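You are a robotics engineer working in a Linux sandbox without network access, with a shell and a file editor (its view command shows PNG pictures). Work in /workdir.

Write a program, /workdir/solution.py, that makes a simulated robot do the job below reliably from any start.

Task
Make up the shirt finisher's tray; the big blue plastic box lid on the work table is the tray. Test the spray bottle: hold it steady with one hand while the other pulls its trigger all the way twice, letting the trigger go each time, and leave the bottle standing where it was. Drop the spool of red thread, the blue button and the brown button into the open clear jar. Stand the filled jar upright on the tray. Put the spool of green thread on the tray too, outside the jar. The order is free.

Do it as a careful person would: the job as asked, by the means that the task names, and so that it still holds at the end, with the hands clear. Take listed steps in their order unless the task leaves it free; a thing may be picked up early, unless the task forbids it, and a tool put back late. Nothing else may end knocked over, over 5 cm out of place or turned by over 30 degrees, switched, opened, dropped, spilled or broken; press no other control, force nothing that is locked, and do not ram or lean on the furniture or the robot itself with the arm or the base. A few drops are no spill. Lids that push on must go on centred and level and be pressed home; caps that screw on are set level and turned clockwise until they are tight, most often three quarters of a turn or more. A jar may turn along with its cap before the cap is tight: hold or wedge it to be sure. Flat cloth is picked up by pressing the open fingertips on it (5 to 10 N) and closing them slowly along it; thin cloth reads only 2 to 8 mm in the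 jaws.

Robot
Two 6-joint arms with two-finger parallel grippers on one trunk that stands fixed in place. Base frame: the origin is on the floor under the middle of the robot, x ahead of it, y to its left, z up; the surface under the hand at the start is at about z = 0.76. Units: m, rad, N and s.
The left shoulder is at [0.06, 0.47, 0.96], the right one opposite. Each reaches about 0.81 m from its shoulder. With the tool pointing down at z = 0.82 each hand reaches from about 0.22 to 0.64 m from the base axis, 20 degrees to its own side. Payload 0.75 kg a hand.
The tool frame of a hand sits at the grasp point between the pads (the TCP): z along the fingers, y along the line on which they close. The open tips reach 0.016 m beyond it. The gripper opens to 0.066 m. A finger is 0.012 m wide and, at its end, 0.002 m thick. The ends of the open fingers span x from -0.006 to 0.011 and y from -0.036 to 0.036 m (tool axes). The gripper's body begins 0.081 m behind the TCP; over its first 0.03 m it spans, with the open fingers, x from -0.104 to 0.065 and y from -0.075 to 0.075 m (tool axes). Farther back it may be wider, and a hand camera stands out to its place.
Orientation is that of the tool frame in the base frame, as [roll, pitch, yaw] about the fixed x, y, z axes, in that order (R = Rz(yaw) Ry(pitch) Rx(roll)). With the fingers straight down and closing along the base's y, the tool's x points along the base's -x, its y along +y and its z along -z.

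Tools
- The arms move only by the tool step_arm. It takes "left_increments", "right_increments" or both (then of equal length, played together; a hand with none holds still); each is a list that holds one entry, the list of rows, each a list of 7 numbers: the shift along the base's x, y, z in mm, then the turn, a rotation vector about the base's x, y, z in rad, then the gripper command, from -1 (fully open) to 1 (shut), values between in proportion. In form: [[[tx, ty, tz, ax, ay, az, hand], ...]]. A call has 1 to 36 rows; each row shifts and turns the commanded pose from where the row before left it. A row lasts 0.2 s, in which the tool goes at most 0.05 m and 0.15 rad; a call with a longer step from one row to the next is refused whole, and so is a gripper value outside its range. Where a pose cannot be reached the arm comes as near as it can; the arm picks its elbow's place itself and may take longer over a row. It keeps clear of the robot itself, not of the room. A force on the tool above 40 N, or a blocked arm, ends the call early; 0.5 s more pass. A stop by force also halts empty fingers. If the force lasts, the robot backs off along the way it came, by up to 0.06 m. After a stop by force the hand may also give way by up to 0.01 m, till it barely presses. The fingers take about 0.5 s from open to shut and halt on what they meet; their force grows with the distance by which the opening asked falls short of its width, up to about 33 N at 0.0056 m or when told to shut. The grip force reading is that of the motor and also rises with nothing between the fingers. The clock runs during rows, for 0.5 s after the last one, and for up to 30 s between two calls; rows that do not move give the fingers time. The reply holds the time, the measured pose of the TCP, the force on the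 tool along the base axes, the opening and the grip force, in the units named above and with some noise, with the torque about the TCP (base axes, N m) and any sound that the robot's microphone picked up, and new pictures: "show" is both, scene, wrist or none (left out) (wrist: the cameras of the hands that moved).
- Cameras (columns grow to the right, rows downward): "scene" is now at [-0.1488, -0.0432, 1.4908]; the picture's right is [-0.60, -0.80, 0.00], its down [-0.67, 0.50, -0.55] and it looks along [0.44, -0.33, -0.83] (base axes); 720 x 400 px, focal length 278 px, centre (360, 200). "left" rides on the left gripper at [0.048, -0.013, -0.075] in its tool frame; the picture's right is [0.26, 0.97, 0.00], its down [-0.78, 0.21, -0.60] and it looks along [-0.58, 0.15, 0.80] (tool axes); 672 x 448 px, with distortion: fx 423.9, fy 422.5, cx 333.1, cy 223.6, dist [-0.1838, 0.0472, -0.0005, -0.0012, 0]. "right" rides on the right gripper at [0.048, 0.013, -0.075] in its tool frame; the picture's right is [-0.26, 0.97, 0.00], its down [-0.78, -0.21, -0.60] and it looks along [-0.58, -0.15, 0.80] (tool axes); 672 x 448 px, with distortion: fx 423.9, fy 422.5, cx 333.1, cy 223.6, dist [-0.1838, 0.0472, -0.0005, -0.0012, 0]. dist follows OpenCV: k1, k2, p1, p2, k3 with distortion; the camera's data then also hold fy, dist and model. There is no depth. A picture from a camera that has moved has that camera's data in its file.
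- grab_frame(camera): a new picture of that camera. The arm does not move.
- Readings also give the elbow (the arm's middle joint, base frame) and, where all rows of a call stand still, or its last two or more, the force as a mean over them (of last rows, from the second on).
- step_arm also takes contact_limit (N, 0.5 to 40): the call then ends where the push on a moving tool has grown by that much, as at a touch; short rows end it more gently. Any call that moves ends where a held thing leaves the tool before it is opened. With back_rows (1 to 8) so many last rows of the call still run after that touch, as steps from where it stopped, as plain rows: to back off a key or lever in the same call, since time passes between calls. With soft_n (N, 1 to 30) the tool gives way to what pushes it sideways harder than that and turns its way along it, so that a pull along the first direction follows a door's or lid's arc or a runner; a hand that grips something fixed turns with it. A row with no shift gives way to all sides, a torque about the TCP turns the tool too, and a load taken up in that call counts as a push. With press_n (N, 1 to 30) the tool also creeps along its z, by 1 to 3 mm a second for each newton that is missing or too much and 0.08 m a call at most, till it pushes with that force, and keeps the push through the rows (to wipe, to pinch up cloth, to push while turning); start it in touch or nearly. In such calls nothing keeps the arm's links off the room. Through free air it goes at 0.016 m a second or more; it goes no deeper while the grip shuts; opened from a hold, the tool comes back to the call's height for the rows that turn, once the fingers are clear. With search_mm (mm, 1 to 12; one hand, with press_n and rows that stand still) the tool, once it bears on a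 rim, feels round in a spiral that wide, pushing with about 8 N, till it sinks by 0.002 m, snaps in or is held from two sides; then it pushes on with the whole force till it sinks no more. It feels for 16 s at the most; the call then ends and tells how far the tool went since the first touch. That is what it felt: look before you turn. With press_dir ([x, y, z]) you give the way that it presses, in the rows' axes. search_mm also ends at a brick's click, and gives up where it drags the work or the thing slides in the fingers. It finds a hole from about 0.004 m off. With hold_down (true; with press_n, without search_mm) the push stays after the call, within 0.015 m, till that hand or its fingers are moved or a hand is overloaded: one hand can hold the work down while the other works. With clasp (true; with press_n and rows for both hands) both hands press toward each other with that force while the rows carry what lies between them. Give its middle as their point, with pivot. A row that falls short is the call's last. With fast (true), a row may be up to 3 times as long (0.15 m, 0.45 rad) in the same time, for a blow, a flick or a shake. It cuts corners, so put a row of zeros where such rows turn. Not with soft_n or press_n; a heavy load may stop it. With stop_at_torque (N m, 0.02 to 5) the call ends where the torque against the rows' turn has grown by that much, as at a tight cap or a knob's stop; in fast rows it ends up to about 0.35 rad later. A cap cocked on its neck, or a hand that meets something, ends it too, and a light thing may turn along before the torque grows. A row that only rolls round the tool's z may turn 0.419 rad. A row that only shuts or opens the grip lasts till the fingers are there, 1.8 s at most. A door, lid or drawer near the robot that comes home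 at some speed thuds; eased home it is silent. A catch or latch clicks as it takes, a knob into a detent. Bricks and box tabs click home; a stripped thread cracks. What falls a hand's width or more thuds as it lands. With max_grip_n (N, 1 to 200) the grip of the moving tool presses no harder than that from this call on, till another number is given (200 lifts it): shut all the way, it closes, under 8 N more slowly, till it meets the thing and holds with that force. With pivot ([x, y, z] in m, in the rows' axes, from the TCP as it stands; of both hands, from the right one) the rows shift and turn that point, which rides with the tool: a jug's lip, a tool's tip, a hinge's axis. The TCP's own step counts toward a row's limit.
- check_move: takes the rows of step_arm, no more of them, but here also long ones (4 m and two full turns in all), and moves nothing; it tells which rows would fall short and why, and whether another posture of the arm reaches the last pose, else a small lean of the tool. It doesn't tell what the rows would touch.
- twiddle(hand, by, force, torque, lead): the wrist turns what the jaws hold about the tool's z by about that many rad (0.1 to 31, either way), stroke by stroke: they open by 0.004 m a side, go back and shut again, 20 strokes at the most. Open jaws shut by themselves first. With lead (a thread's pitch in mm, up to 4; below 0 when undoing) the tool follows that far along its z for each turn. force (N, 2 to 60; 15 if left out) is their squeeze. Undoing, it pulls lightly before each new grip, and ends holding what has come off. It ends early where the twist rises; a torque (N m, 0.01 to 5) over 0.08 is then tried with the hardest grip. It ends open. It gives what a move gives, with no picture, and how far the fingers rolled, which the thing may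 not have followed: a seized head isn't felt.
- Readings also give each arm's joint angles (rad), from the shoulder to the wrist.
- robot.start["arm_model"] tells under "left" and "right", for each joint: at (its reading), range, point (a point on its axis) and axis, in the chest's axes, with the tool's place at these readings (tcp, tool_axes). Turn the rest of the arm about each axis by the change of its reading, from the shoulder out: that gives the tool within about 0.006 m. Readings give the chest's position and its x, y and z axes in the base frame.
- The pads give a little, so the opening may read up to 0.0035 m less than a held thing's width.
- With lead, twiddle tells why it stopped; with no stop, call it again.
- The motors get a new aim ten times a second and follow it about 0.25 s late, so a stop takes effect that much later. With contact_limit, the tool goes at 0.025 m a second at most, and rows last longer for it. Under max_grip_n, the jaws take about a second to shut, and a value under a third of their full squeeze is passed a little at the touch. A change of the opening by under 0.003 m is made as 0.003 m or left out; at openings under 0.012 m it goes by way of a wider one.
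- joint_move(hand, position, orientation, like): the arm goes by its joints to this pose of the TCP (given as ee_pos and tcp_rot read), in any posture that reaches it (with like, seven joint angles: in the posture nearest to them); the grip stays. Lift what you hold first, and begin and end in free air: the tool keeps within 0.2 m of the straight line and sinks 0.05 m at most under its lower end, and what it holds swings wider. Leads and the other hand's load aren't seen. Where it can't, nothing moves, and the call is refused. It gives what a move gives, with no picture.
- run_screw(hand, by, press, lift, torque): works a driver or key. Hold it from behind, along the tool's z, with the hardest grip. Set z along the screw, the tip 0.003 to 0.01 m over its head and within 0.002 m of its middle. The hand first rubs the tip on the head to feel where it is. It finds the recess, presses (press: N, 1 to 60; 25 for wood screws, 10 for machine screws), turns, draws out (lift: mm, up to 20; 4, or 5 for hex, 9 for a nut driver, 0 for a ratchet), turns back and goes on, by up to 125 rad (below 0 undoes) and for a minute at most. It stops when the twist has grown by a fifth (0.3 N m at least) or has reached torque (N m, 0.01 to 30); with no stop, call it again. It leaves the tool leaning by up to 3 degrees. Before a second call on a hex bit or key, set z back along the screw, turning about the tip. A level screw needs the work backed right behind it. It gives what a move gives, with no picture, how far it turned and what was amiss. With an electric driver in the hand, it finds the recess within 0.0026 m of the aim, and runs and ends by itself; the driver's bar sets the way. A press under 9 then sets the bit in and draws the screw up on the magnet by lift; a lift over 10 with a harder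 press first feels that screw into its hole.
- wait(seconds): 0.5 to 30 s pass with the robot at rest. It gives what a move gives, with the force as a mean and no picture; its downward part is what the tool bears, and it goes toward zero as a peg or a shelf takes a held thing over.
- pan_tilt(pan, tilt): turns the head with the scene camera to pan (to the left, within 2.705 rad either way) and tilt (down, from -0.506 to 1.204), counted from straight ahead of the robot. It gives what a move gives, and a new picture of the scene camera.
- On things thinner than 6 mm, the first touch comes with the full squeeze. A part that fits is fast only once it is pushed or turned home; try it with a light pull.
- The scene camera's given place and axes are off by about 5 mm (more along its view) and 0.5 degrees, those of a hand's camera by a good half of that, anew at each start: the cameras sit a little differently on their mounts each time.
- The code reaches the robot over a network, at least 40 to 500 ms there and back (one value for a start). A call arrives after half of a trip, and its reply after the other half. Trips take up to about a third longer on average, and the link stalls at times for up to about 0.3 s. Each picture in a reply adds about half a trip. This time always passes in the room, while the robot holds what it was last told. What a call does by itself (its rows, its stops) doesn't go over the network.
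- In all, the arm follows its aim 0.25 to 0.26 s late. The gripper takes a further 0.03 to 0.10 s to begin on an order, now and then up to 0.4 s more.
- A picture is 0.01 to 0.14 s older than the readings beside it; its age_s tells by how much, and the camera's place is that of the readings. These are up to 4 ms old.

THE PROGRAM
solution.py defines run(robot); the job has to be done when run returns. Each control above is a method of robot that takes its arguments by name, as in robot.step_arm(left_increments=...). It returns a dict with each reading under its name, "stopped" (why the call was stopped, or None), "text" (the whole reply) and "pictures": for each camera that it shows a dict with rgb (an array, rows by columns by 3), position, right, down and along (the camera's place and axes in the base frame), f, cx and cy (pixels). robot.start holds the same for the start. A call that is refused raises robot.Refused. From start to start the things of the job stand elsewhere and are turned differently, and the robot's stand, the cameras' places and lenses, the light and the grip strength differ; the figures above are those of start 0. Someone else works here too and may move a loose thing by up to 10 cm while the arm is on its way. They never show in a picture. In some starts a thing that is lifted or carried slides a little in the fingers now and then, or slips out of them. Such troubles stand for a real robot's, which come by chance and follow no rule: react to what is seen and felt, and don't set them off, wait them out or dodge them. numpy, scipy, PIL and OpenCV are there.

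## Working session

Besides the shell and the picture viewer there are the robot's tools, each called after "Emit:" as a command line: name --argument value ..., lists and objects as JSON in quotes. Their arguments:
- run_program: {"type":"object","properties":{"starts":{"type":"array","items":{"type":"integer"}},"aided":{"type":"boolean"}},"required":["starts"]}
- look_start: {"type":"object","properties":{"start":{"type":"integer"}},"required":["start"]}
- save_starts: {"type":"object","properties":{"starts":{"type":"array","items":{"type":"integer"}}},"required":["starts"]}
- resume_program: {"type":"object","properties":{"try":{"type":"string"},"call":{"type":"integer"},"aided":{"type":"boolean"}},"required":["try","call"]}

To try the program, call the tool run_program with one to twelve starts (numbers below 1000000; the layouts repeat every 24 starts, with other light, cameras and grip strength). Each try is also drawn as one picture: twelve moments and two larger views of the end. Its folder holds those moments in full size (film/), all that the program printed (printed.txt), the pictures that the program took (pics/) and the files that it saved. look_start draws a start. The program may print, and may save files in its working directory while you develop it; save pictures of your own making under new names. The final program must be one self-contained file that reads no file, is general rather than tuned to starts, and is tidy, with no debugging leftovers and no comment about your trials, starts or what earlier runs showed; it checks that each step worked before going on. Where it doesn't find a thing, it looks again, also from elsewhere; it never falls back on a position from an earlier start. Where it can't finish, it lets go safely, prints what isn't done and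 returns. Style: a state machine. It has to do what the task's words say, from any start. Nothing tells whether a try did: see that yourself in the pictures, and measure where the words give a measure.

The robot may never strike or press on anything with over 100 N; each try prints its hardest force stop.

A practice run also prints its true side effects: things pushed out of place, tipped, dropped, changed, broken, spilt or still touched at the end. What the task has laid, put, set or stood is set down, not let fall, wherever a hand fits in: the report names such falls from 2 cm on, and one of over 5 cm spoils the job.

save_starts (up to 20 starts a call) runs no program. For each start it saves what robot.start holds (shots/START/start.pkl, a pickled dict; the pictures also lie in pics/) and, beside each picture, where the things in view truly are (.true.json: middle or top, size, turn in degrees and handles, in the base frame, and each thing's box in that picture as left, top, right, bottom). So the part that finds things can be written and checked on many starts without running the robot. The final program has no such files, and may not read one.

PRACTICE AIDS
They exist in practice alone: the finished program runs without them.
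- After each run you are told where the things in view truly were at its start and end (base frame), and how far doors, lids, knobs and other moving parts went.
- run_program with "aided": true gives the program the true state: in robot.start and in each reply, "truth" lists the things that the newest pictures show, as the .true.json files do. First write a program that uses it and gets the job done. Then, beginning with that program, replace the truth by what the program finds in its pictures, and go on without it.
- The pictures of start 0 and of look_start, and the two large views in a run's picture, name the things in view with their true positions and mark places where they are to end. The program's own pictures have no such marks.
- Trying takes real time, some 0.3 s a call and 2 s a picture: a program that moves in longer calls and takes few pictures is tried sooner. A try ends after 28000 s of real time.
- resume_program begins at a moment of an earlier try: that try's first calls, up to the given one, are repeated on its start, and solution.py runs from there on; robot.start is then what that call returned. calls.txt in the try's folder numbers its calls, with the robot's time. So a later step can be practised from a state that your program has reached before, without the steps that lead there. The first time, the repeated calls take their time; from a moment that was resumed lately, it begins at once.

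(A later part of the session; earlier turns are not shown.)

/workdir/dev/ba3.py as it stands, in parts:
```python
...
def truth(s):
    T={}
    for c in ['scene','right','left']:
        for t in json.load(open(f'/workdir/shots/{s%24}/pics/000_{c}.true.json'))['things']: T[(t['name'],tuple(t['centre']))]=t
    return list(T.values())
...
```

```bash
cd /workdir && cat dev/geo.py dev/ba.py dev/ba2.py dev/ba3.py dev/fit1.py dev/e2.py dev/e3.py dev/mont.py dev/rect.py
```

```text
import numpy as np, cv2, pickle
from scipy.spatial.transform import Rotation as Rot
exec(open('/workdir/dev/xlib.py').read())
class Cam:
    def __init__(s,p):
        s.rgb=p['rgb']; s.p=np.array(p['position'],float)
        R=np.column_stack([p['right'],p['down'],p['along']]); U,_,V=np.linalg.svd(R); s.R=U@V
        s.f=np.array([p['f'],p.get('fy',p['f'])]); s.c=np.array([p['cx'],p['cy']]); s.d=np.array(p.get('dist',[0,0,0,0,0]),float)
    def proj(s,P,p=None,R=None):
        p=s.p if p is None else p; R=s.R if R is None else R
        return s.projc((np.asarray(P,float)-p)@R)
    def projc(s,Q):
        x=Q[...,0]/Q[...,2]; y=Q[...,1]/Q[...,2]; r=x*x+y*y; k1,k2,p1,p2,k3=s.d
        g=1+k1*r+k2*r*r+k3*r**3
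        return np.stack([x*g+2*p1*x*y+p2*(r+2*x*x),y*g+p1*(r+2*y*y)+2*p2*x*y],-1)*s.f+s.c
    def rayc(s,uv):
        uv=np.asarray(uv,float).reshape(-1,1,2); K=np.array([[s.f[0],0,s.c[0]],[0,s.f[1],s.c[1]],[0,0,1]])
        x=cv2.undistortPointsIter(uv,K,s.d,None,None,(3,50,1e-9)).reshape(-1,2)
        return np.column_stack([x,np.ones(len(x))])
    def ray(s,uv): return s.rayc(uv)@s.R.T
    def plane(s,uv,z):
        d=s.ray(uv); return s.p+d*((z-s.p[2])/d[:,2])[:,None]
def loadlog(run): return pickle.load(open(f'/workdir/runs/{run}/log.pkl','rb'))
from geo import *
import sys
from scipy.optimize import least_squares
from scipy.sparse import lil_matrix
from scipy.sparse.csgraph import connected_components
from scipy.sparse import coo_matrix
def views(L):
    V=[];last=None
    for i,(n,k,r) in enumerate(L):
        if 'left_ee_pos' in r: last=r
        for side in ('left','right'):
            if side in r.get('pictures',{}):
                c=Cam(r['pictures'][side]); c.side=side; c.i=i; c.q=qa(side,last[side+'_joint angles']); c.tp,c.tR=pose(last,side); c.F=np.array(last[side+'_ft_force']); c.M=np.array(last[side+'_moment']); c.gap=last[side+'_finger_gap']
                c.cmd=k['cmd'][side] if k else (c.tp,c.tR)
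                V.append(c)
    return V
def tri(cs,uvs,poses=None):
    A=np.zeros((3,3));b=np.zeros(3)
    for c,uv in zip(cs,uvs):
        d=unit(c.R2@c.rayc(uv)[0]); M=np.eye(3)-np.outer(d,d); A+=M; b+=M@c.p2
    return np.linalg.solve(A+1e-9*np.eye(3),b),np.linalg.eigvalsh(A)[0]
if __name__=='__main__':
    run=sys.argv[1]; L=loadlog(run); V=views(L)
    masks={}
    for side in ('left','right'):
        g=np.array([c.rgb.max(2) for c in V if c.side==side]); m=(np.percentile(g,90,axis=0)<75).astype(np.uint8)
        masks[side]=255-255*cv2.dilate(m,np.ones((9,9)))
    sift=cv2.SIFT_create(1500,contrastThreshold=.015,enable_precise_upscale=True)
    for c in V:
        kp,de=sift.detectAndCompute(cv2.cvtColor(c.rgb,cv2.COLOR_RGB2GRAY),masks[c.side])
        c.uv=np.array([k.pt for k in kp]); de=np.sqrt(de/de.sum(1,keepdims=True)); c.de=de.astype(np.float32); c.rc=c.rayc(c.uv); c.p2=c.p.copy(); c.R2=c.R.copy()
    print([len(c.uv) for c in V])
    pairs=[]
    for i,a in enumerate(V):
        for j in range(i):
            b=V[j]; S=a.de@b.de.T; k=S.argmax(1); s=np.partition(S,-2,axis=1); d1=np.sqrt(2-2*s[:,-1]+1e-6); d2=np.sqrt(2-2*s[:,-2]+1e-6)
            ok=(d1<.78*d2)&(S.argmax(0)[k]==np.arange(len(k))); ia=np.where(ok)[0]; ib=k[ok]
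            if len(ia)>=5: pairs.append((i,j,ia,ib))
    print(len(pairs))
    def epi(a,b,ia,ib):
        da=a.rc[ia]@a.R2.T; db=b.rc[ib]@b.R2.T; da/=np.linalg.norm(da,axis=1)[:,None]; db/=np.linalg.norm(db,axis=1)[:,None]
        t=unit(b.p2-a.p2); na=np.cross(t,da); nb=np.cross(t,db)
        return (na*db).sum(1)/np.sqrt((na**2).sum(1)+(nb**2).sum(1)+1e-9)
    pickle.dump((V,pairs),open(f'/tmp/{run}.pkl','wb'))
from ba import *
import scipy.sparse as sp
def skew(v):
    o=np.zeros(v.shape[:-1]+(3,3)); o[...,0,1]=-v[...,2]; o[...,0,2]=v[...,1]; o[...,1,0]=v[...,2]; o[...,1,2]=-v[...,0]; o[...,2,0]=-v[...,1]; o[...,2,1]=v[...,0]; return o
def bundle(V,X,ci,pi,xy,Xprior,Xw,sig,iters=8,w0=None):
    n=len(V); m=len(X)
    for it in range(iters):
        P=np.array([c.p2 for c in V]); R=np.array([c.R2 for c in V])
        D=X[pi]-P[ci]; Q=np.einsum('nij,ni->nj',R[ci],D); z=np.maximum(Q[:,2],.02)
        r=(Q[:,:2]/z[:,None]-xy)*420
        J=np.zeros((len(r),2,3)); J[:,0,0]=J[:,1,1]=420/z; J[:,:,2]=-420*Q[:,:2]/z[:,None]**2
        JX=J@R[ci].transpose(0,2,1); JC=np.concatenate([-JX,JX@skew(D)],2)
        e=np.linalg.norm(r,axis=1); w=(Q[:,2]>.02)/(1+(e/sig)**2)/sig**2
        if w0 is not None: w=w*w0
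        U=np.zeros((n,6,6)); np.add.at(U,ci,w[:,None,None]*JC.transpose(0,2,1)@JC); gc=np.zeros((n,6)); np.add.at(gc,ci,w[:,None]*np.einsum('nij,ni->nj',JC,r))
        Vv=np.zeros((m,3,3)); np.add.at(Vv,pi,w[:,None,None]*JX.transpose(0,2,1)@JX); gx=np.zeros((m,3)); np.add.at(gx,pi,w[:,None]*np.einsum('nij,ni->nj',JX,r))
        Vv+=np.eye(3)*(Xw+10)[:,None,None]; gx+=Xw[:,None]*(X-Xprior)
        pw=np.array([1/.03**2]*3+[1/.1**2]*3)
        for k,c in enumerate(V): U[k]+=np.diag(pw); gc[k]+=pw*np.r_[c.p2-c.p,logR(c.R2@c.R.T)]
        Wb=w[:,None,None]*JC.transpose(0,2,1)@JX
        rows=(ci[:,None,None]*6+np.arange(6)[None,:,None]+np.zeros((1,1,3),int)).ravel(); cols=(pi[:,None,None]*3+np.arange(3)[None,None,:]+np.zeros((1,6,1),int)).ravel()
        Wm=sp.csr_matrix((Wb.ravel(),(rows,cols)),shape=(6*n,3*m)); Vi=sp.bsr_matrix((np.linalg.inv(Vv),np.arange(m),np.arange(m+1))).tocsr()
        S=sp.block_diag(list(U)).toarray()-(Wm@Vi@Wm.T).toarray()
        dc=-np.linalg.solve(S,gc.ravel()-Wm@(Vi@gx.ravel())); dx=-(Vi@(gx.ravel()+Wm.T@dc)).reshape(-1,3)
        X+=dx
        for c,d in zip(V,dc.reshape(-1,6)): c.p2=c.p2+d[:3]; c.R2=rv(d[3:])@c.R2
    print('sig',sig,'median',np.median(e).round(2),'inl',(e<1).mean().round(2),'n',len(e))
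    return e,np.sqrt(np.diag(np.linalg.inv(S))).reshape(-1,6)
def tracks(V,good):
    off=np.cumsum([0]+[len(c.uv) for c in V]); a=np.concatenate([off[i]+ia for i,j,ia,ib in good]); b=np.concatenate([off[j]+ib for i,j,ia,ib in good])
    nc,lab=connected_components(coo_matrix((np.ones(len(a)),(a,b)),shape=(off[-1],)*2),directed=False)
    cam=np.repeat(np.arange(len(V)),np.diff(off)); rc=np.vstack([c.rc for c in V])
    order=np.argsort(lab); X=[];ci=[];pi=[];xy=[]
    for g in np.split(order,np.where(np.diff(lab[order]))[0]+1):
        if len(g)<3 or len(set(cam[g]))<len(g)*.7: continue
        A=np.zeros((3,3));B=np.zeros(3)
        for k in g:
            c=V[cam[k]]; d=unit(c.R2@rc[k]); M=np.eye(3)-np.outer(d,d); A+=M; B+=M@c.p2
        if np.linalg.eigvalsh(A)[0]<.01: continue
        x=np.linalg.solve(A,B)
        if min((x-V[cam[k]].p2)@V[cam[k]].R2[:,2] for k in g)<.1: continue
        ci+=list(cam[g]); pi+=[len(X)]*len(g); xy+=list(rc[g,:2]); X.append(x)
    return np.array(X),np.array(ci),np.array(pi),np.array(xy)
if __name__=='__main__':
    run=sys.argv[1]; V,pairs=pickle.load(open(f'/tmp/{run}.pkl','rb'))
    good=[]
    for i,j,ia,ib in pairs:
        a,b=V[i],V[j]; k=np.linalg.norm(a.uv[ia]-b.uv[ib],axis=1)>2; ia,ib=ia[k],ib[k]
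        if len(ia)<10: continue
        da=a.rc[ia]@a.R2.T; db=b.rc[ib]@b.R2.T; da/=np.linalg.norm(da,axis=1)[:,None]; db/=np.linalg.norm(db,axis=1)[:,None]
        if np.linalg.norm(a.p-b.p)>.03:
            t=unit(b.p2-a.p2); na=np.cross(t,da); nb=np.cross(t,db); e=(na*db).sum(1)/np.sqrt((na**2).sum(1)+(nb**2).sum(1)+1e-9)
            k=np.abs(e)<.1; ia,ib=ia[k],ib[k]
        if len(ia)<10: continue
        E,m=cv2.findEssentialMat(a.rc[ia,:2],b.rc[ib,:2],np.eye(3),cv2.RANSAC,.99,1/420)
        if m is None or m.sum()<10: continue
        good.append((i,j,ia[m.ravel()>0],ib[m.ravel()>0]))
    print(len(good))
    for rnd in range(3):
        X,ci,pi,xy=tracks(V,good)
        for sig in ((15,6,2,.7) if rnd==0 else (1.5,.5)): e,sd=bundle(V,X,ci,pi,xy,X.copy(),np.zeros(len(X)),sig)
        good=[]
        for i,j,ia,ib in pairs:
            a,b=V[i],V[j]; da=a.rc[ia]@a.R2.T; db=b.rc[ib]@b.R2.T; da/=np.linalg.norm(da,axis=1)[:,None]; db/=np.linalg.norm(db,axis=1)[:,None]
            t=unit(b.p2-a.p2); na=np.cross(t,da); nb=np.cross(t,db); ee=(na*db).sum(1)/np.sqrt((na**2).sum(1)+(nb**2).sum(1)+1e-9)
            k=(np.abs(ee)<(3,1.2,1)[rnd]/420)&(np.linalg.norm(a.uv[ia]-b.uv[ib],axis=1)>2)
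            if k.sum()>3: good.append((i,j,ia[k],ib[k]))
    print(np.bincount(ci[e<1],minlength=len(V)))
    pickle.dump((V,X,ci,pi,xy,e),open(f'/tmp/{run}_b.pkl','wb'))
from ba2 import *
import json
def truth(s):
    T={}
    for c in ['scene','right','left']:
        for t in json.load(open(f'/workdir/shots/{s%24}/pics/000_{c}.true.json'))['things']: T[(t['name'],tuple(t['centre']))]=t
    return list(T.values())
def circle_fit(c,P,r,span):
    # best-scoring circle of radius r at the height of P, as seen from c
    g=cv2.GaussianBlur(c.rgb.astype(np.float32),(0,0),.7); th=np.linspace(0,2*np.pi,40,endpoint=False); u=np.c_[np.cos(th),np.sin(th),0*th]
    best=None; P=np.array(P,float)
    for step,n in ((.001,span),(.00025,5),(.00006,5)):
        d=np.array([[i,j,0] for i in range(-n,n+1) for j in range(-n,n+1)])*step
        def S(rr):
            uv=c.proj(P+d[:,None]+rr*u,c.p2,c.R2).astype(np.float32); return cv2.remap(g,uv[...,0],uv[...,1],cv2.INTER_LINEAR)
        s=np.sqrt(np.linalg.norm(S(r+.0008)-S(r-.0008),axis=2)).mean(1); P=P+d[s.argmax()]
    return P,s.max()
if __name__=='__main__':
    run=sys.argv[1]; V,X,ci,pi,xy,e=pickle.load(open(f'/tmp/{run}_b.pkl','rb'))
    k=e<1.5; ci,pi,xy=ci[k],pi[k],xy[k]
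    A=[(np.array([*t['centre'][:2],.7635 if t['name']=='button' else .803]),.011 if t['name']=='button' else .014) for t in truth(int(run.split('start')[1])) if t['name'] in('button','thread spool')]
    for span in (16,4):
        ac=[];ap=[];axy=[]
        for k,c in enumerate(V):
            for j,(P,r) in enumerate(A):
                Q=(P-c.p2)@c.R2
                if Q[2]<.1 or np.hypot(*Q[:2])>Q[2]: continue
                uv=c.projc(Q)
                if not(15<uv[0]<657 and 15<uv[1]<433): continue
                F,s=circle_fit(c,P,r,span)
                if s>6.3: Q=(F-c.p2)@c.R2; ac.append(k); ap.append(len(X)+j); axy.append(Q[:2]/Q[2])
        XX=np.vstack([X,[a for a,r in A]]); Xp=XX.copy(); Xw=np.r_[np.zeros(len(X)),np.full(len(A),1/.0003**2)]
        for sig in (8,3,1,.4): e,sd=bundle(V,XX,np.r_[ci,ac],np.r_[pi,ap],np.vstack([xy,axy]),Xp,Xw,sig,w0=np.r_[np.ones(len(ci)),np.full(len(ac),5)])
        X=XX[:len(X)]; print('anchor',np.median(e[len(ci):]),len(ac),(XX[len(X):]-[a for a,r in A])*1000)
    for c,s in zip(V,sd):
        dR=c.R2@c.R.T; tp=c.p2+dR@(c.tp-c.p); c.sd=s
        print(c.i,c.side[0],c.q.round(2),'d',((tp-c.tp)*1000).round(1),'rot',np.degrees(logR(dR)).round(1),'tool',np.degrees(c.tR.T@logR(dR)).round(1),'sd',(s[:3].max()*1000).round(1))
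    pickle.dump(V,open(f'/workdir/dev/{run}_true.pkl','wb'))
from ba2 import *
def chain(side,a):
    ax=[];pt=[]
    R=Rz(a[0]); ax.append(np.array([0,0,1.])); pt.append(SH[side]); ax.append(R[:,1]); pt.append(SH[side])
    R=R@Ry(a[1]); e=SH[side]+R@[.05955,0,.3]; ax.append(R[:,1]); pt.append(e)
    R=R@Ry(a[2]); w=e+R@[0,0,.3]; ax.append(R[:,2]); pt.append(w)
    R=R@Rz(a[3]); ax.append(R[:,1]); pt.append(w)
    R=R@Ry(a[4]); ax.append(R[:,2]); pt.append(w); R=R@Rz(a[5])
    return np.array(ax),np.array(pt),w+R[:,2]*.2,R,e,w
def torque(side,a):
    ax,pt,p,R,e,w=chain(side,a)
    ms=[(.8,SH[side]+.7*(e-SH[side]),2),(.32,e+.35*(w-e),3),(.41,e+.85*(w-e),4),(.12,w+.04*R[:,2],5),(.55,w+R@[-.01,0,.09],6)]
    return np.array([sum(ax[j]@np.cross(c-pt[j],[0,0,-9.81*m]) for m,c,n in ms if n>j) for j in range(6)])
for run in sys.argv[1:]:
  V=pickle.load(open(f'{run}_true.pkl','rb'))
  for side in ('right','left'):
    W=[c for c in V if c.side==side and c.sd[:3].max()<.002]
    A=[];b=[]
    for c in W:
        ax,pt,p,R,e,w=chain(side,c.q); J=np.vstack([np.cross(ax,c.p-pt).T,ax.T]); M=np.zeros((6,6)); M[:3,:3]=R; M[3:,3:]=R
        t=torque(side,c.q)
        A.append(np.hstack([J,M,J*t,J*np.tanh(t/.02),np.vstack([np.hstack([np.eye(3),-skew(c.p-[.35,-.15,.76])]),np.hstack([np.zeros((3,3)),np.eye(3)])])])); b.append(np.r_[c.p2-c.p,logR(c.R2@c.R.T)])
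    wt=np.tile([1/.0005]*3+[1/.0015]*3,len(W)); A=np.vstack(A)*wt[:,None]; b=np.concatenate(b)*wt
    for name,pr in (('off+mount',[.05]*6+[.003]*3+[.006]*3+[1e-9]*12),('+compl',[.05]*6+[.003]*3+[.006]*3+[.01]*6+[1e-9]*6),('+play',[.05]*6+[.003]*3+[.006]*3+[.01]*6+[.01]*6)):
        pr=np.r_[pr,[.0005]*3,[.003]*3]; x=np.linalg.solve(A.T@A+np.diag(1/pr**2),A.T@b); r=((A@x-b)/wt).reshape(-1,6)
        print(run,side,name,'rms',(r[:,:3].std(0)*1000).round(2),np.degrees(r[:,3:].std(0)).round(2),'off',np.degrees(x[:6]).round(2),'mount',(x[6:9]*1000).round(1),np.degrees(x[9:12]).round(2),'\n      compl',np.degrees(x[12:18]).round(2),'play',np.degrees(x[18:24]).round(2),'gauge',(x[24:27]*1000).round(1),np.degrees(x[27:]).round(2))
def look(yaw,tilt,roll=0): return Rz(yaw)@Ry(-tilt)@DOWN@Rz(roll)
def run(robot):
    x=X(robot); rng=np.random.default_rng(3)
    try:
        x.call('pan_tilt',pan=-0.25,tilt=0.9)
        for side,n in (('right',26),('left',16)):
            k=0
            jgo(x,side,[.3,.3*-SG[side],1.12],DOWN)
            while k<n:
                if side=='right': p=np.array([rng.uniform(.2,.5),rng.uniform(-.42,-.02),rng.uniform(1.07,1.16)])
                else: p=np.array([rng.uniform(.2,.5),rng.uniform(-.15,.25),rng.uniform(1.07,1.16)])
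                R=look(rng.uniform(-3,3),rng.uniform(-.6,.6),rng.uniform(-1,1))
                a=ik(side,p,R)
                if a is None or a[4]<.35 or abs(a[3])>1.2 or abs(a[5])>2.4: continue
                d=R@[-.58,0,.8]; c=p+R@[.048,0,-.075]; hit=c+d*(.76-c[2])/d[2]
                if d[2]>-.4 or np.hypot(hit[0]-.42,hit[1]+.12)>.12: continue
                jgo(x,side,p,R); x.pic(side); k+=1
                if k%6==0:
                    for sg in (1,-1):
                        jgo(x,side,*fka(side,a+sg*np.array([.06,-.03,-.03,.1,.1,.1]))); jgo(x,side,p,R); x.pic(side)
            if side=='right': jgo(x,side,[.3,-.4,1.12],DOWN)
        jgo(x,'left',[.36,.08,1.1],DOWN)
        jgo(x,'right',[.38,-.2,1.17],look(1.57,.9))
        for yaw in (0,.785,1.57,-.785,-1.57,-3.14):
            jgo(x,'left',[.36,.08,1.1],Rz(yaw)@DOWN); x.pic('right')
    finally:
        x.save()
def look(yaw,tilt,roll=0): return Rz(yaw)@Ry(-tilt)@DOWN@Rz(roll)
def run(robot):
    x=X(robot); side='right'
    try:
        x.call('pan_tilt',pan=-0.25,tilt=0.9)
        P=[.30,-.36,.86]; R=look(.5,0)
        jgo(x,side,[.3,-.36,1.0],R); jgo(x,side,P,R)
        a=ik(side,P,R); off=0
        for st in [.006]*6+[-.006]*12+[.006]*12+[-.02]*3+[.04]*2+[-.004]*8:
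            off+=st
            r=x.call('step_arm',right_increments=[x.rows(side,*fka(side,a+off*np.array([1,1,-1,1,1,1])),hold=1)])
            print('S',round(off,3),((ik(side,*pose(r,side))-a)*[1,1,-1,1,1,1]*1000).round(1),r['right_ft_force'],r['right_moment'])
        jgo(x,side,P,R)
        for g in (-1,-.6,-.3,0,.3,.6,1,.6,0,-.9,-1):
            x.go(side,P,R,g=g); x.pic(side)
        x.go(side,[.3,-.36,.80],R,hold=2)
        r=x.go(side,[.3,-.36,.755],R,step=.004,contact_limit=8); print(r['text'])
        for i in range(2): x.go(side,*x.cmd[side])
        for i in range(5): x.go(side,x.cmd[side][0]-[0,0,.003],R)
        x.go(side,x.cmd[side][0]+[0,0,.05],R,hold=2)
    finally:
        x.save()
import sys,cv2,numpy as np,glob,os
def mont(files,out,cols=2,scale=1.0):
    ims=[]
    for f in files:
        im=cv2.imread(f) if isinstance(f,str) else f.copy()
        if scale!=1: im=cv2.resize(im,None,fx=scale,fy=scale,interpolation=cv2.INTER_AREA if scale<1 else cv2.INTER_CUBIC)
        if isinstance(f,str): cv2.putText(im,os.path.basename(f)[:-4],(4,14),0,.5,(0,255,255),1)
        ims.append(im)
    h=max(i.shape[0] for i in ims); w=max(i.shape[1] for i in ims)
    rows=(len(ims)+cols-1)//cols
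    G=np.zeros((rows*h,cols*w,3),np.uint8)
    for k,i in enumerate(ims): G[k//cols*h:k//cols*h+i.shape[0],k%cols*w:k%cols*w+i.shape[1]]=i
    cv2.imwrite(out,G)
if __name__=='__main__':
    mont(sys.argv[4:],sys.argv[1],int(sys.argv[2]),float(sys.argv[3]))
from ba2 import *
from mont import mont
def rect(c,O,ex,ey,xr,yr,s=.0002,grid=.01,gain=1):
    xs=np.arange(xr[0],xr[1],s); ys=np.arange(yr[1],yr[0],-s)
    P=np.array(O)+xs[None,:,None]*np.array(ex)+ys[:,None,None]*np.array(ey); u=c.proj(P,c.p2,c.R2).astype(np.float32)
    im=cv2.remap(c.rgb,u[...,0],u[...,1],cv2.INTER_CUBIC)[...,::-1]; im=np.clip(im*float(gain),0,255).astype(np.uint8).copy(); o=im.copy()
    for x in np.arange(np.ceil(xr[0]/grid),xr[1]/grid)*grid:
        k=int(round((x-xr[0])/s)); cv2.line(o,(k,0),(k,len(ys)),(0,255,255)); cv2.putText(im,f'{x*1000:.0f}',(k,10),0,.35,(0,0,255))
    for y in np.arange(np.ceil(yr[0]/grid),yr[1]/grid)*grid:
        k=int(round((yr[1]-y)/s)); cv2.line(o,(0,k),(len(xs),k),(0,255,255)); cv2.putText(im,f'{y*1000:.0f}',(0,k),0,.35,(0,0,255))
    return cv2.addWeighted(im,.75,o,.25,0)
if __name__=='__main__':
    V=pickle.load(open('005_start0_true.pkl','rb')); n=np.array([-.883,-.469,0]); B=np.array([.41,-.11,.76])
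    sc=[]
    for k,c in enumerate(V):
        Q=(B+[0,0,.2]-c.p2)@c.R2; uv=c.projc(Q); d=unit(B+[0,0,.2]-c.p2)
        if Q[2]>.1 and 200<uv[0]<480 and 40<uv[1]<400: sc.append((abs(d@np.cross(n,[0,0,1])),k))
    sc.sort(reverse=True); print(sc[:6])
    mont([rect(V[k],B,n,[0,0,1],(-.05,.08),(.13,.265)) for s,k in sc[:4]],'m.png',2)
```

View /workdir/start0/pics/000_scene.png

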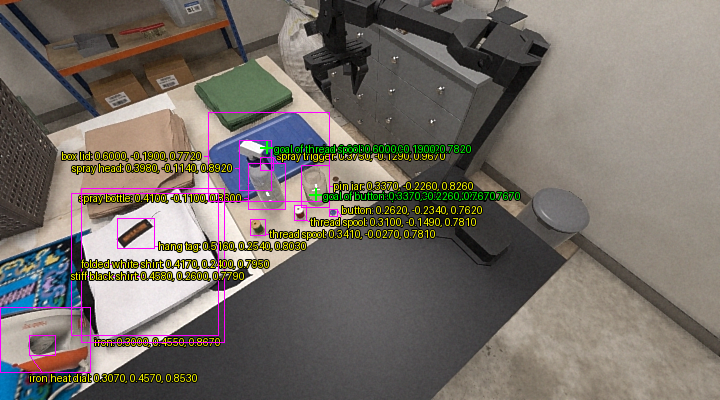

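```bash
cd /workdir && python3 - <<'E'
import sys; sys.path.insert(0,'dev')
from ba3 import truth
import numpy as np
for s in range(24):
    T=truth(s)
    out=[]
    for t in T:
        if t['name'] in('button','thread spool') or 'jar' in t['name'] or 'bottle' in t['name'] or 'lid' in t['name']:
            out.append('%s(%d,%d)'%(t['name'].split()[-1][:5],t['centre'][0]*1000,t['centre'][1]*1000))
    print(s,' '.join(sorted(out)))
for t in truth(0): print(t)
E
ls runs/005_start0/pics | head -5; ls runs/006_start0/pics
```

```text
0 bottl(410,-110) butto(262,-234) butto(365,-313) jar(337,-226) lid(600,-190) spool(310,-149) spool(341,-27)
1 bottl(410,-60) butto(271,-224) butto(406,-345) jar(391,-243) lid(600,-140) spool(245,-118) spool(331,-127)
2 bottl(410,-60) butto(284,-324) butto(331,-316) jar(377,-197) lid(600,-140) spool(289,-41) spool(322,-96)
3 bottl(410,-60) butto(293,-135) butto(429,-354) jar(399,-273) lid(600,-140) spool(297,-25) spool(322,-216)
4 bottl(410,-60) butto(281,-220) butto(355,-301) jar(411,-178) lid(617,-213) spool(257,-110) spool(320,-89)
5 bottl(410,-110) butto(331,-223) butto(390,-329) jar(393,-235) lid(600,-190) spool(298,-207) spool(377,-37)
6 bottl(410,-60) butto(266,-163) butto(342,-227) jar(378,-162) lid(609,-152) spool(247,-50) spool(256,-132)
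7 bottl(410,-60) butto(254,-264) butto(280,-100) jar(389,-176) lid(600,-140) spool(256,-22) spool(313,-146)
8 bottl(410,-60) butto(246,-281) butto(249,-59) jar(370,-192) lid(607,-152) spool(270,-13) spool(276,-98)
9 bottl(410,-60) butto(368,-128) butto(444,-359) jar(278,-120) lid(600,-140) spool(299,-229) spool(419,34)
10 bottl(410,-110) butto(287,-327) butto(315,-351) jar(330,-241) lid(600,-190) spool(334,-26) spool(392,-41)
11 bottl(460,-110) butto(330,-262) butto(366,-305) jar(437,-268) lid(650,-213) spool(295,-134) spool(376,-53)
12 bottl(410,-60) jar(382,-335) lid(600,-140) spool(388,-132) spool(414,16)
13 bottl(410,-60) butto(304,-211) butto(364,-339) jar(399,-215) lid(600,-140) spool(246,-71) spool(258,5)
14 bottl(410,-60) butto(265,-122) butto(278,-265) jar(396,-174) lid(600,-140) spool(294,-56) spool(377,10)
15 bottl(410,-60) butto(244,-214) butto(290,-117) jar(400,-190) lid(600,-140) spool(311,-234) spool(321,-5)
16 bottl(410,-60) butto(261,-191) butto(281,-259) jar(356,-211) lid(600,-140) spool(310,-74) spool(342,17)
17 bottl(410,-60) butto(416,-257) jar(349,-309) lid(600,-140) spool(251,-9) spool(311,32)
18 bottl(410,-60) butto(307,-181) butto(337,-324) jar(376,-164) lid(600,-140) spool(242,-106) spool(397,10)
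19 bottl(410,-260) butto(309,-523) butto(313,-468) jar(393,-465) lid(600,-340) spool(304,-409) spool(319,-312)
20 bottl(410,-60) butto(254,-57) butto(267,-278) jar(394,-261) lid(600,-140) spool(280,32) spool(305,-82)
21 bottl(410,-60) butto(290,-255) butto(318,-372) jar(388,-170) lid(600,-140) spool(282,-77) spool(380,25)
22 bottl(410,-110) butto(274,-304) butto(410,-357) jar(358,-253) lid(600,-190) spool(260,-68) spool(288,-130)
23 bottl(410,-110) butto(298,-177) butto(298,-375) jar(377,-282) lid(600,-190) spool(259,-24) spool(311,-79)
{'name': 'spray bottle', 'centre': [0.41, -0.11, 0.86], 'size': [0.07, 0.068, 0.2], 'yaw': -180.0, 'tilt': 0, 'foot_top_z': [0.76, 0.96]}
{'name': 'spray trigger', 'centre': [0.375, -0.129, 0.967], 'handles': [[0.371, -0.131, 0.955]], 'moves': 'turns', 'axis': [0.47, -0.88, 0.0], 'pivot': [0.379, -0.126, 0.993], 'now': -0.0, 'shut_open': [0.0, 20.0]}
{'name': 'thread spool', 'centre': [0.31, -0.149, 0.781], 'size': [0.028, 0.028, 0.043], 'yaw': -165.0, 'tilt': 0, 'foot_top_z': [0.76, 0.803]}
{'name': 'pin jar', 'centre': [0.337, -0.226, 0.826], 'size': [0.07, 0.07, 0.132], 'yaw': -86.0, 'tilt': 0, 'foot_top_z': [0.76, 0.892]}
{'name': 'button', 'centre': [0.262, -0.234, 0.762], 'size': [0.022, 0.021, 0.004], 'yaw': -87.0, 'tilt': 0, 'foot_top_z': [0.76, 0.764]}
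{'name': 'button', 'centre': [0.365, -0.313, 0.762], 'size': [0.022, 0.021, 0.004], 'yaw': -10.0, 'tilt': 0, 'foot_top_z': [0.76, 0.764]}
{'name': 'box lid', 'centre': [0.6, -0.19, 0.772], 'size': [0.36, 0.28, 0.024], 'yaw': -90.0, 'tilt': 0, 'foot_top_z': [0.76, 0.783]}
{'name': 'thread spool', 'centre': [0.341, -0.027, 0.781], 'size': [0.028, 0.028, 0.043], 'yaw': 89.0, 'tilt': 0, 'foot_top_z': [0.76, 0.803]}
{'name': 'iron heat dial', 'centre': [0.307, 0.457, 0.853], 'handles': [[0.307, 0.457, 0.852]], 'moves': 'turns', 'axis': [0.93, 0.23, 0.29], 'pivot': [0.312, 0.458, 0.854], 'now': 0.0, 'shut_open': [0.0, 270.0]}
{'name': 'iron', 'centre': [0.3, 0.455, 0.867], 'size': [0.245, 0.118, 0.118], 'yaw': -166.0, 'tilt': 107, 'foot_top_z': [0.732, 1.001], 'handles': [[0.265, 0.447, 0.839]], 'box': [290, -28, 457, -3]}
{'name': 'spray head', 'centre': [0.398, -0.114, 0.892], 'size': [0.088, 0.059, 0.238], 'yaw': 180.0, 'tilt': 0, 'foot_top_z': [0.773, 1.011]}
{'name': 'folded white shirt', 'centre': [0.417, 0.24, 0.795], 'corners': [[0.577, 0.106, 0.823], [0.581, 0.374, 0.789], [0.269, 0.377, 0.806], [0.269, 0.103, 0.783]], 'top_z': 0.824, 'own_corners': [[0.584, 0.267, 0.792], [0.581, 0.212, 0.793], [0.52, 0.257, 0.791], [0.516, 0.214, 0.796]], 'lies_open': 0.26, 'neck': [0.606, 0.237, 0.789], 'box': [-22, -27, 238, 167]}
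{'name': 'hang tag', 'centre': [0.516, 0.254, 0.803], 'corners': [[0.55, 0.219, 0.8], [0.528, 0.301, 0.8], [0.483, 0.289, 0.803], [0.505, 0.207, 0.803]], 'top_z': 0.805, 'own_corners': [[0.55, 0.219, 0.8], [0.528, 0.301, 0.8], [0.483, 0.289, 0.803], [0.505, 0.207, 0.803]], 'lies_open': 1.0, 'box': [28, 40, 132, 104]}
{'name': 'stiff black shirt', 'centre': [0.458, 0.26, 0.779], 'size': [0.302, 0.292, 0.014], 'yaw': -87.0, 'tilt': 0, 'foot_top_z': [0.772, 0.786], 'box': [-22, -28, 288, 186]}
{'name': 'tag string', 'centre': [0.541, 0.197, 0.802], 'corners': [[0.549, 0.177, 0.801], [0.527, 0.213, 0.801], [0.527, 0.213, 0.801], [0.549, 0.177, 0.801]], 'top_z': 0.803, 'box': [7, 73, 41, 89]}
000_left.json
000_left.png
000_right.json
000_right.png
000_scene.json
000_left.json
000_left.png
000_right.json
000_right.png
000_scene.json
000_scene.png
001_scene.json
001_scene.png
061_right.json
061_right.png
063_right.json
063_right.png
066_right.json
066_right.png
068_right.json
068_right.png
070_right.json
070_right.png
073_right.json
073_right.png
075_right.json
075_right.png
077_right.json
077_right.png
080_right.json
080_right.png
082_right.json
082_right.png
084_right.json
084_right.png
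```

```bash
cd /workdir && ls runs/005_start0/pics/*right.png | sed -n '2,30p' | tr '\n' ' '; python3 dev/mont.py dev/m.png 3 1 $(ls runs/005_start0/pics/*right.png | sed -n '2,7p'); python3 dev/mont.py dev/m2.png 3 1 $(ls runs/006_start0/pics/*right.png | sed -n '2p;4p;5p;6p;7p;8p')
```

```text
runs/005_start0/pics/005_right.png runs/005_start0/pics/008_right.png runs/005_start0/pics/011_right.png runs/005_start0/pics/014_right.png runs/005_start0/pics/017_right.png runs/005_start0/pics/019_right.png runs/005_start0/pics/023_right.png runs/005_start0/pics/027_right.png runs/005_start0/pics/030_right.png runs/005_start0/pics/032_right.png runs/005_start0/pics/035_right.png runs/005_start0/pics/037_right.png runs/005_start0/pics/040_right.png runs/005_start0/pics/043_right.png runs/005_start0/pics/046_right.png runs/005_start0/pics/050_right.png runs/005_start0/pics/053_right.png runs/005_start0/pics/056_right.png runs/005_start0/pics/060_right.png runs/005_start0/pics/064_right.png runs/005_start0/pics/067_right.png runs/005_start0/pics/070_right.png runs/005_start0/pics/073_right.png runs/005_start0/pics/077_right.png runs/005_start0/pics/079_right.png runs/005_start0/pics/082_right.png runs/005_start0/pics/084_right.png runs/005_start0/pics/087_right.png runs/005_start0/pics/089_right.png 
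```

View /workdir/dev/m.png

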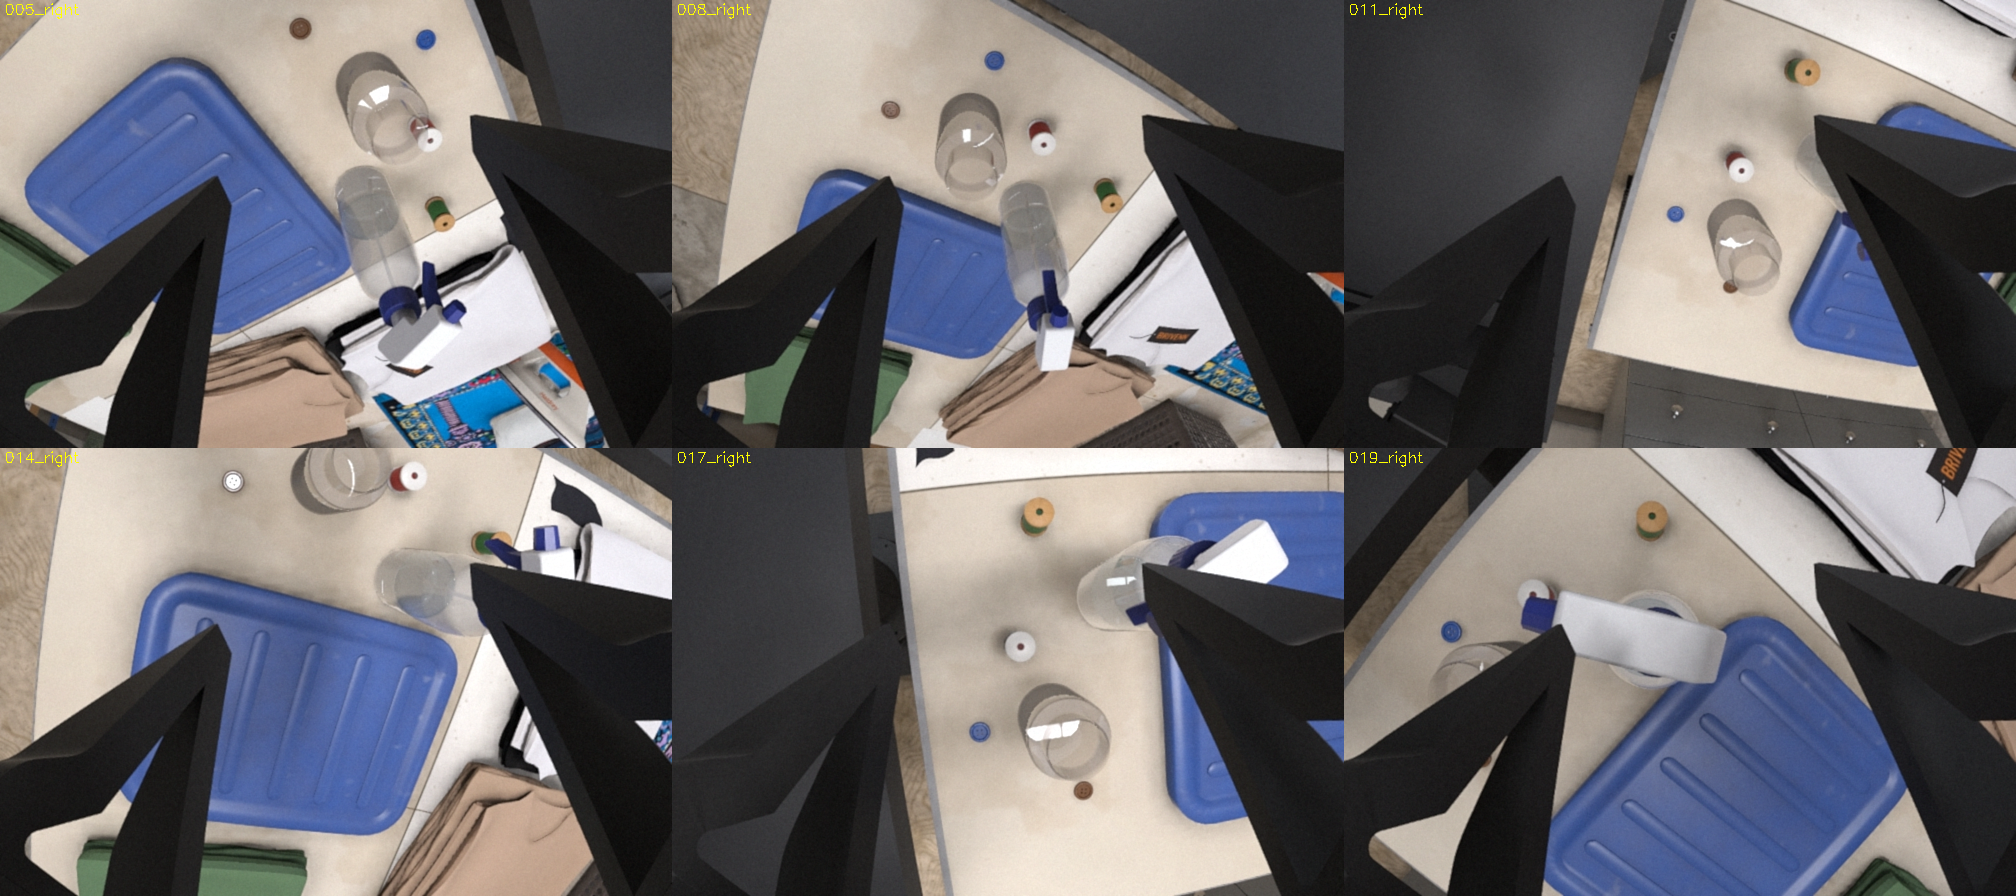

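View /workdir/dev/m2.png

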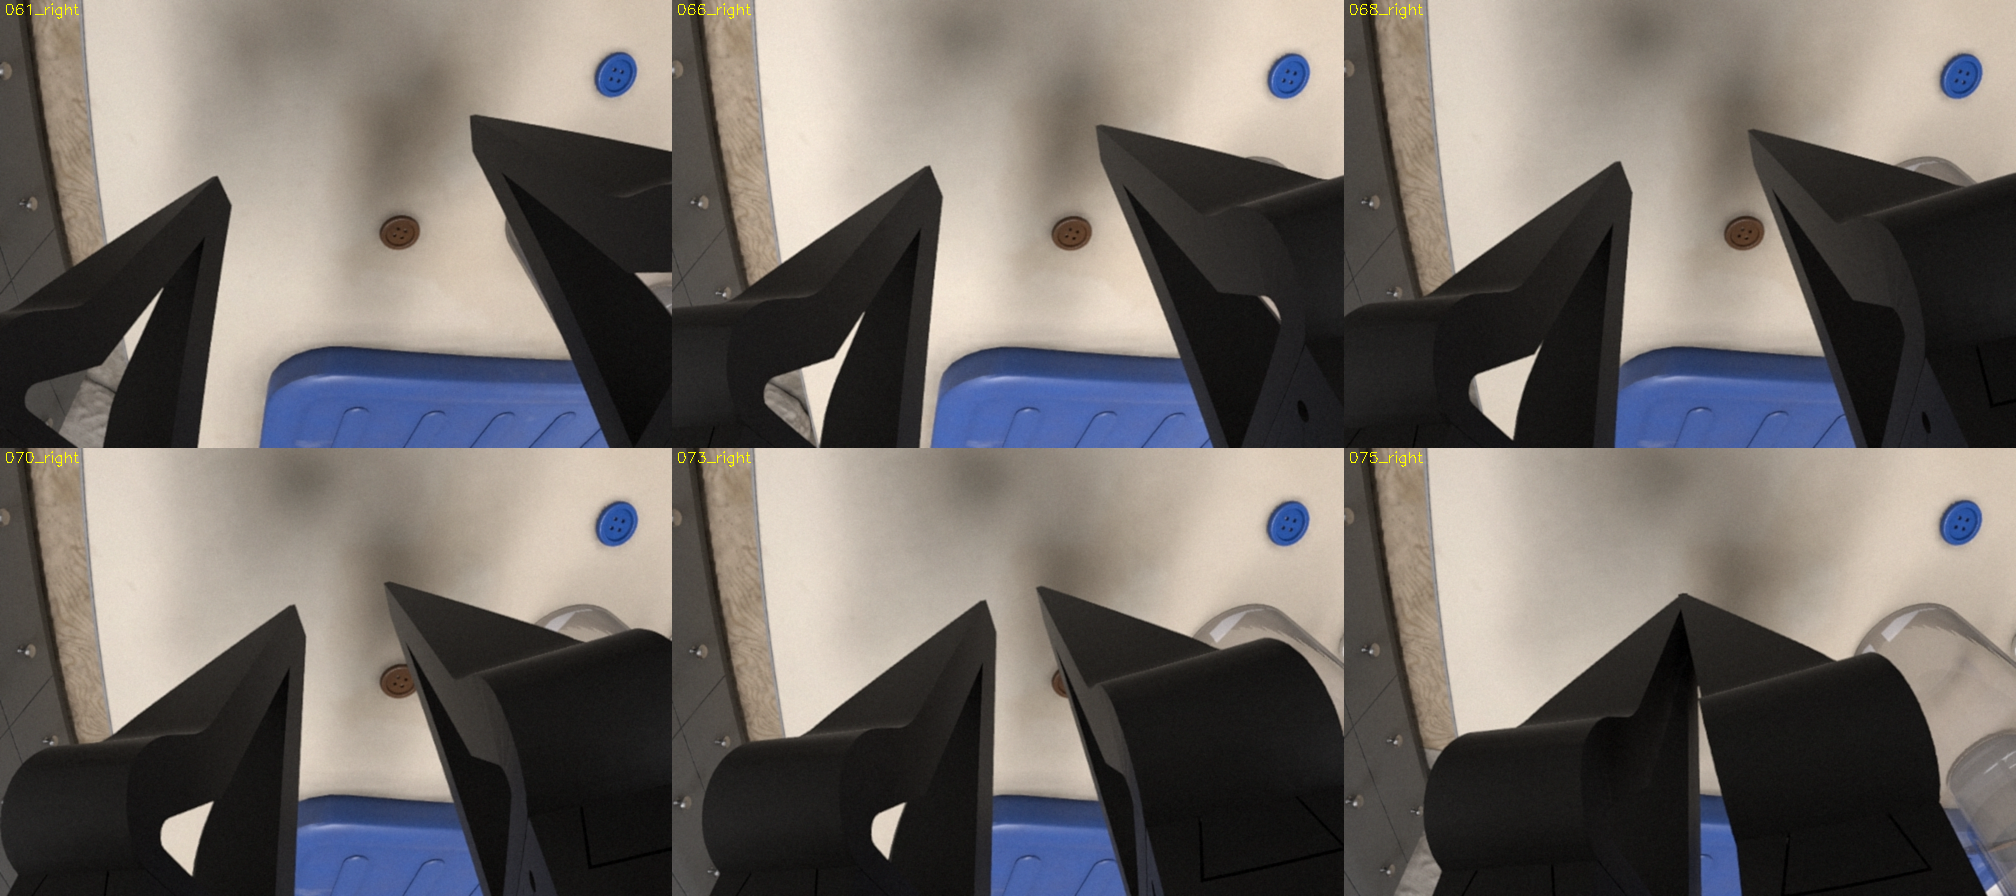

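```bash
cd /workdir && python3 dev/mont.py dev/m.png 6 0.5 $(for s in $(seq 0 23); do echo shots/$s/pics/000_right.png; done); python3 - <<'E'
import pickle,numpy as np
for s in range(24):
    r=pickle.load(open(f'/workdir/shots/{s}/start.pkl','rb'))
    print(s,r['chest position'],r['left_ee_pos'],r['right_ee_pos'],r['head pan, tilt'],r['pictures']['scene']['position'])
E
```

```text
0 [0.0, -0.0002, 0.96] [0.3957, 0.4707, 1.0745] [0.3548, -0.3533, 1.0789] [-0.639, 0.984] [-0.1488 -0.0432  1.4908]
1 [0.0001, 0.0002, 0.9599] [0.3969, 0.4705, 1.1318] [0.296, -0.2963, 1.1359] [-0.588, 1.002] [-0.1475 -0.0396  1.4897]
2 [-0.0, -0.0001, 0.9601] [0.3968, 0.4695, 1.1338] [0.2903, -0.3021, 1.1356] [-0.442, 0.764] [-0.1303 -0.0362  1.5083]
3 [0.0002, -0.0, 0.9601] [0.3959, 0.4705, 1.0745] [0.4024, -0.382, 1.0786] [-0.311, 0.77] [-0.1265 -0.0257  1.5078]
4 [0.0, -0.0, 0.9601] [0.3958, 0.4703, 1.0751] [0.3538, -0.3297, 1.0784] [0.066, 1.054] [-0.1392  0.0045  1.486 ]
5 [0.0002, -0.0001, 0.96] [0.29, 0.018, 1.0761] [0.2826, -0.3091, 1.1759] [-0.218, 0.763] [-0.124  -0.0183  1.5086]
6 [0.0, -0.0002, 0.9602] [0.287, 0.0438, 1.077] [0.2787, -0.3125, 1.1866] [0.138, 1.038] [-0.1387  0.0095  1.487 ]
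7 [-0.0001, -0.0, 0.9601] [0.2894, 0.0265, 1.0761] [0.3343, -0.2516, 1.0785] [-0.206, 0.812] [-0.1262 -0.0169  1.5044]
8 [0.0001, -0.0002, 0.9599] [0.2907, 0.0131, 1.0797] [0.3233, -0.2648, 1.123] [-0.248, 0.853] [-0.1291 -0.0197  1.501 ]
9 [-0.0001, -0.0, 0.96] [0.2899, 0.0226, 1.0764] [0.3501, -0.3566, 1.0789] [-0.401, 1.04] [-0.1435 -0.027   1.4871]
10 [0.0, -0.0, 0.9601] [0.3002, 0.4695, 1.1579] [0.2827, -0.3091, 1.1674] [-0.126, 0.967] [-0.1339 -0.0093  1.4921]
11 [0.0, 0.0, 0.96] [0.3956, 0.47, 1.0744] [0.3238, -0.3087, 1.0787] [-0.119, 0.974] [-0.1331 -0.0089  1.4899]
12 [0.0002, -0.0, 0.96] [0.3959, 0.4705, 1.0748] [0.3536, -0.4221, 1.0791] [-0.658, 0.925] [-0.1466 -0.0466  1.4954]
13 [0.0, 0.0, 0.96] [0.3966, 0.4698, 1.13] [0.3215, -0.2677, 1.1342] [-0.016, 1.045] [-1.3850e-01 -1.1000e-03  1.4866e+00]
14 [-0.0003, -0.0, 0.9601] [0.2842, 0.0574, 1.0769] [0.3356, -0.2496, 1.1033] [-0.25, 0.831] [-0.128  -0.0201  1.5028]
15 [0.0, -0.0001, 0.96] [0.2904, 0.0155, 1.077] [0.294, -0.2973, 1.1262] [-0.494, 0.791] [-0.1334 -0.0397  1.5061]
16 [0.0, -0.0002, 0.9602] [0.2884, 0.0377, 1.0765] [0.4012, -0.4143, 1.0786] [-0.147, 1.03] [-0.1382 -0.0102  1.4877]
17 [0.0, 0.0001, 0.9601] [0.2895, 0.0279, 1.0773] [0.3247, -0.3067, 1.0787] [-0.656, 0.794] [-0.1409 -0.0508  1.5058]
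18 [0.0, -0.0001, 0.9599] [0.2888, 0.0299, 1.0761] [0.3838, -0.2939, 1.0781] [-0.349, 0.857] [-0.1307 -0.0278  1.4993]
19 [0.0, -0.0001, 0.96] [0.3001, 0.4704, 1.1463] [0.2769, -0.3866, 1.1485] [-0.634, 0.719] [-0.137  -0.0515  1.5122]
20 [0.0001, 0.0002, 0.9599] [0.2883, 0.0336, 1.0762] [0.3169, -0.2734, 1.0786] [-0.304, 1.033] [-0.1408 -0.0207  1.4874]
21 [-0.0, -0.0001, 0.9601] [0.3, 0.4697, 1.1575] [0.3088, -0.283, 1.1679] [-0.602, 1.037] [-0.1501 -0.0392  1.4872]
22 [0.0002, 0.0001, 0.9599] [0.3962, 0.4704, 1.1036] [0.2922, -0.3718, 1.109] [-0.003, 0.922] [-1.3050e-01 -3.0000e-04  1.4956e+00]
23 [-0.0001, -0.0002, 0.96] [0.3967, 0.4709, 1.1405] [0.3048, -0.2873, 1.145] [-0.03, 1.004] [-0.1357 -0.0021  1.4895]
```

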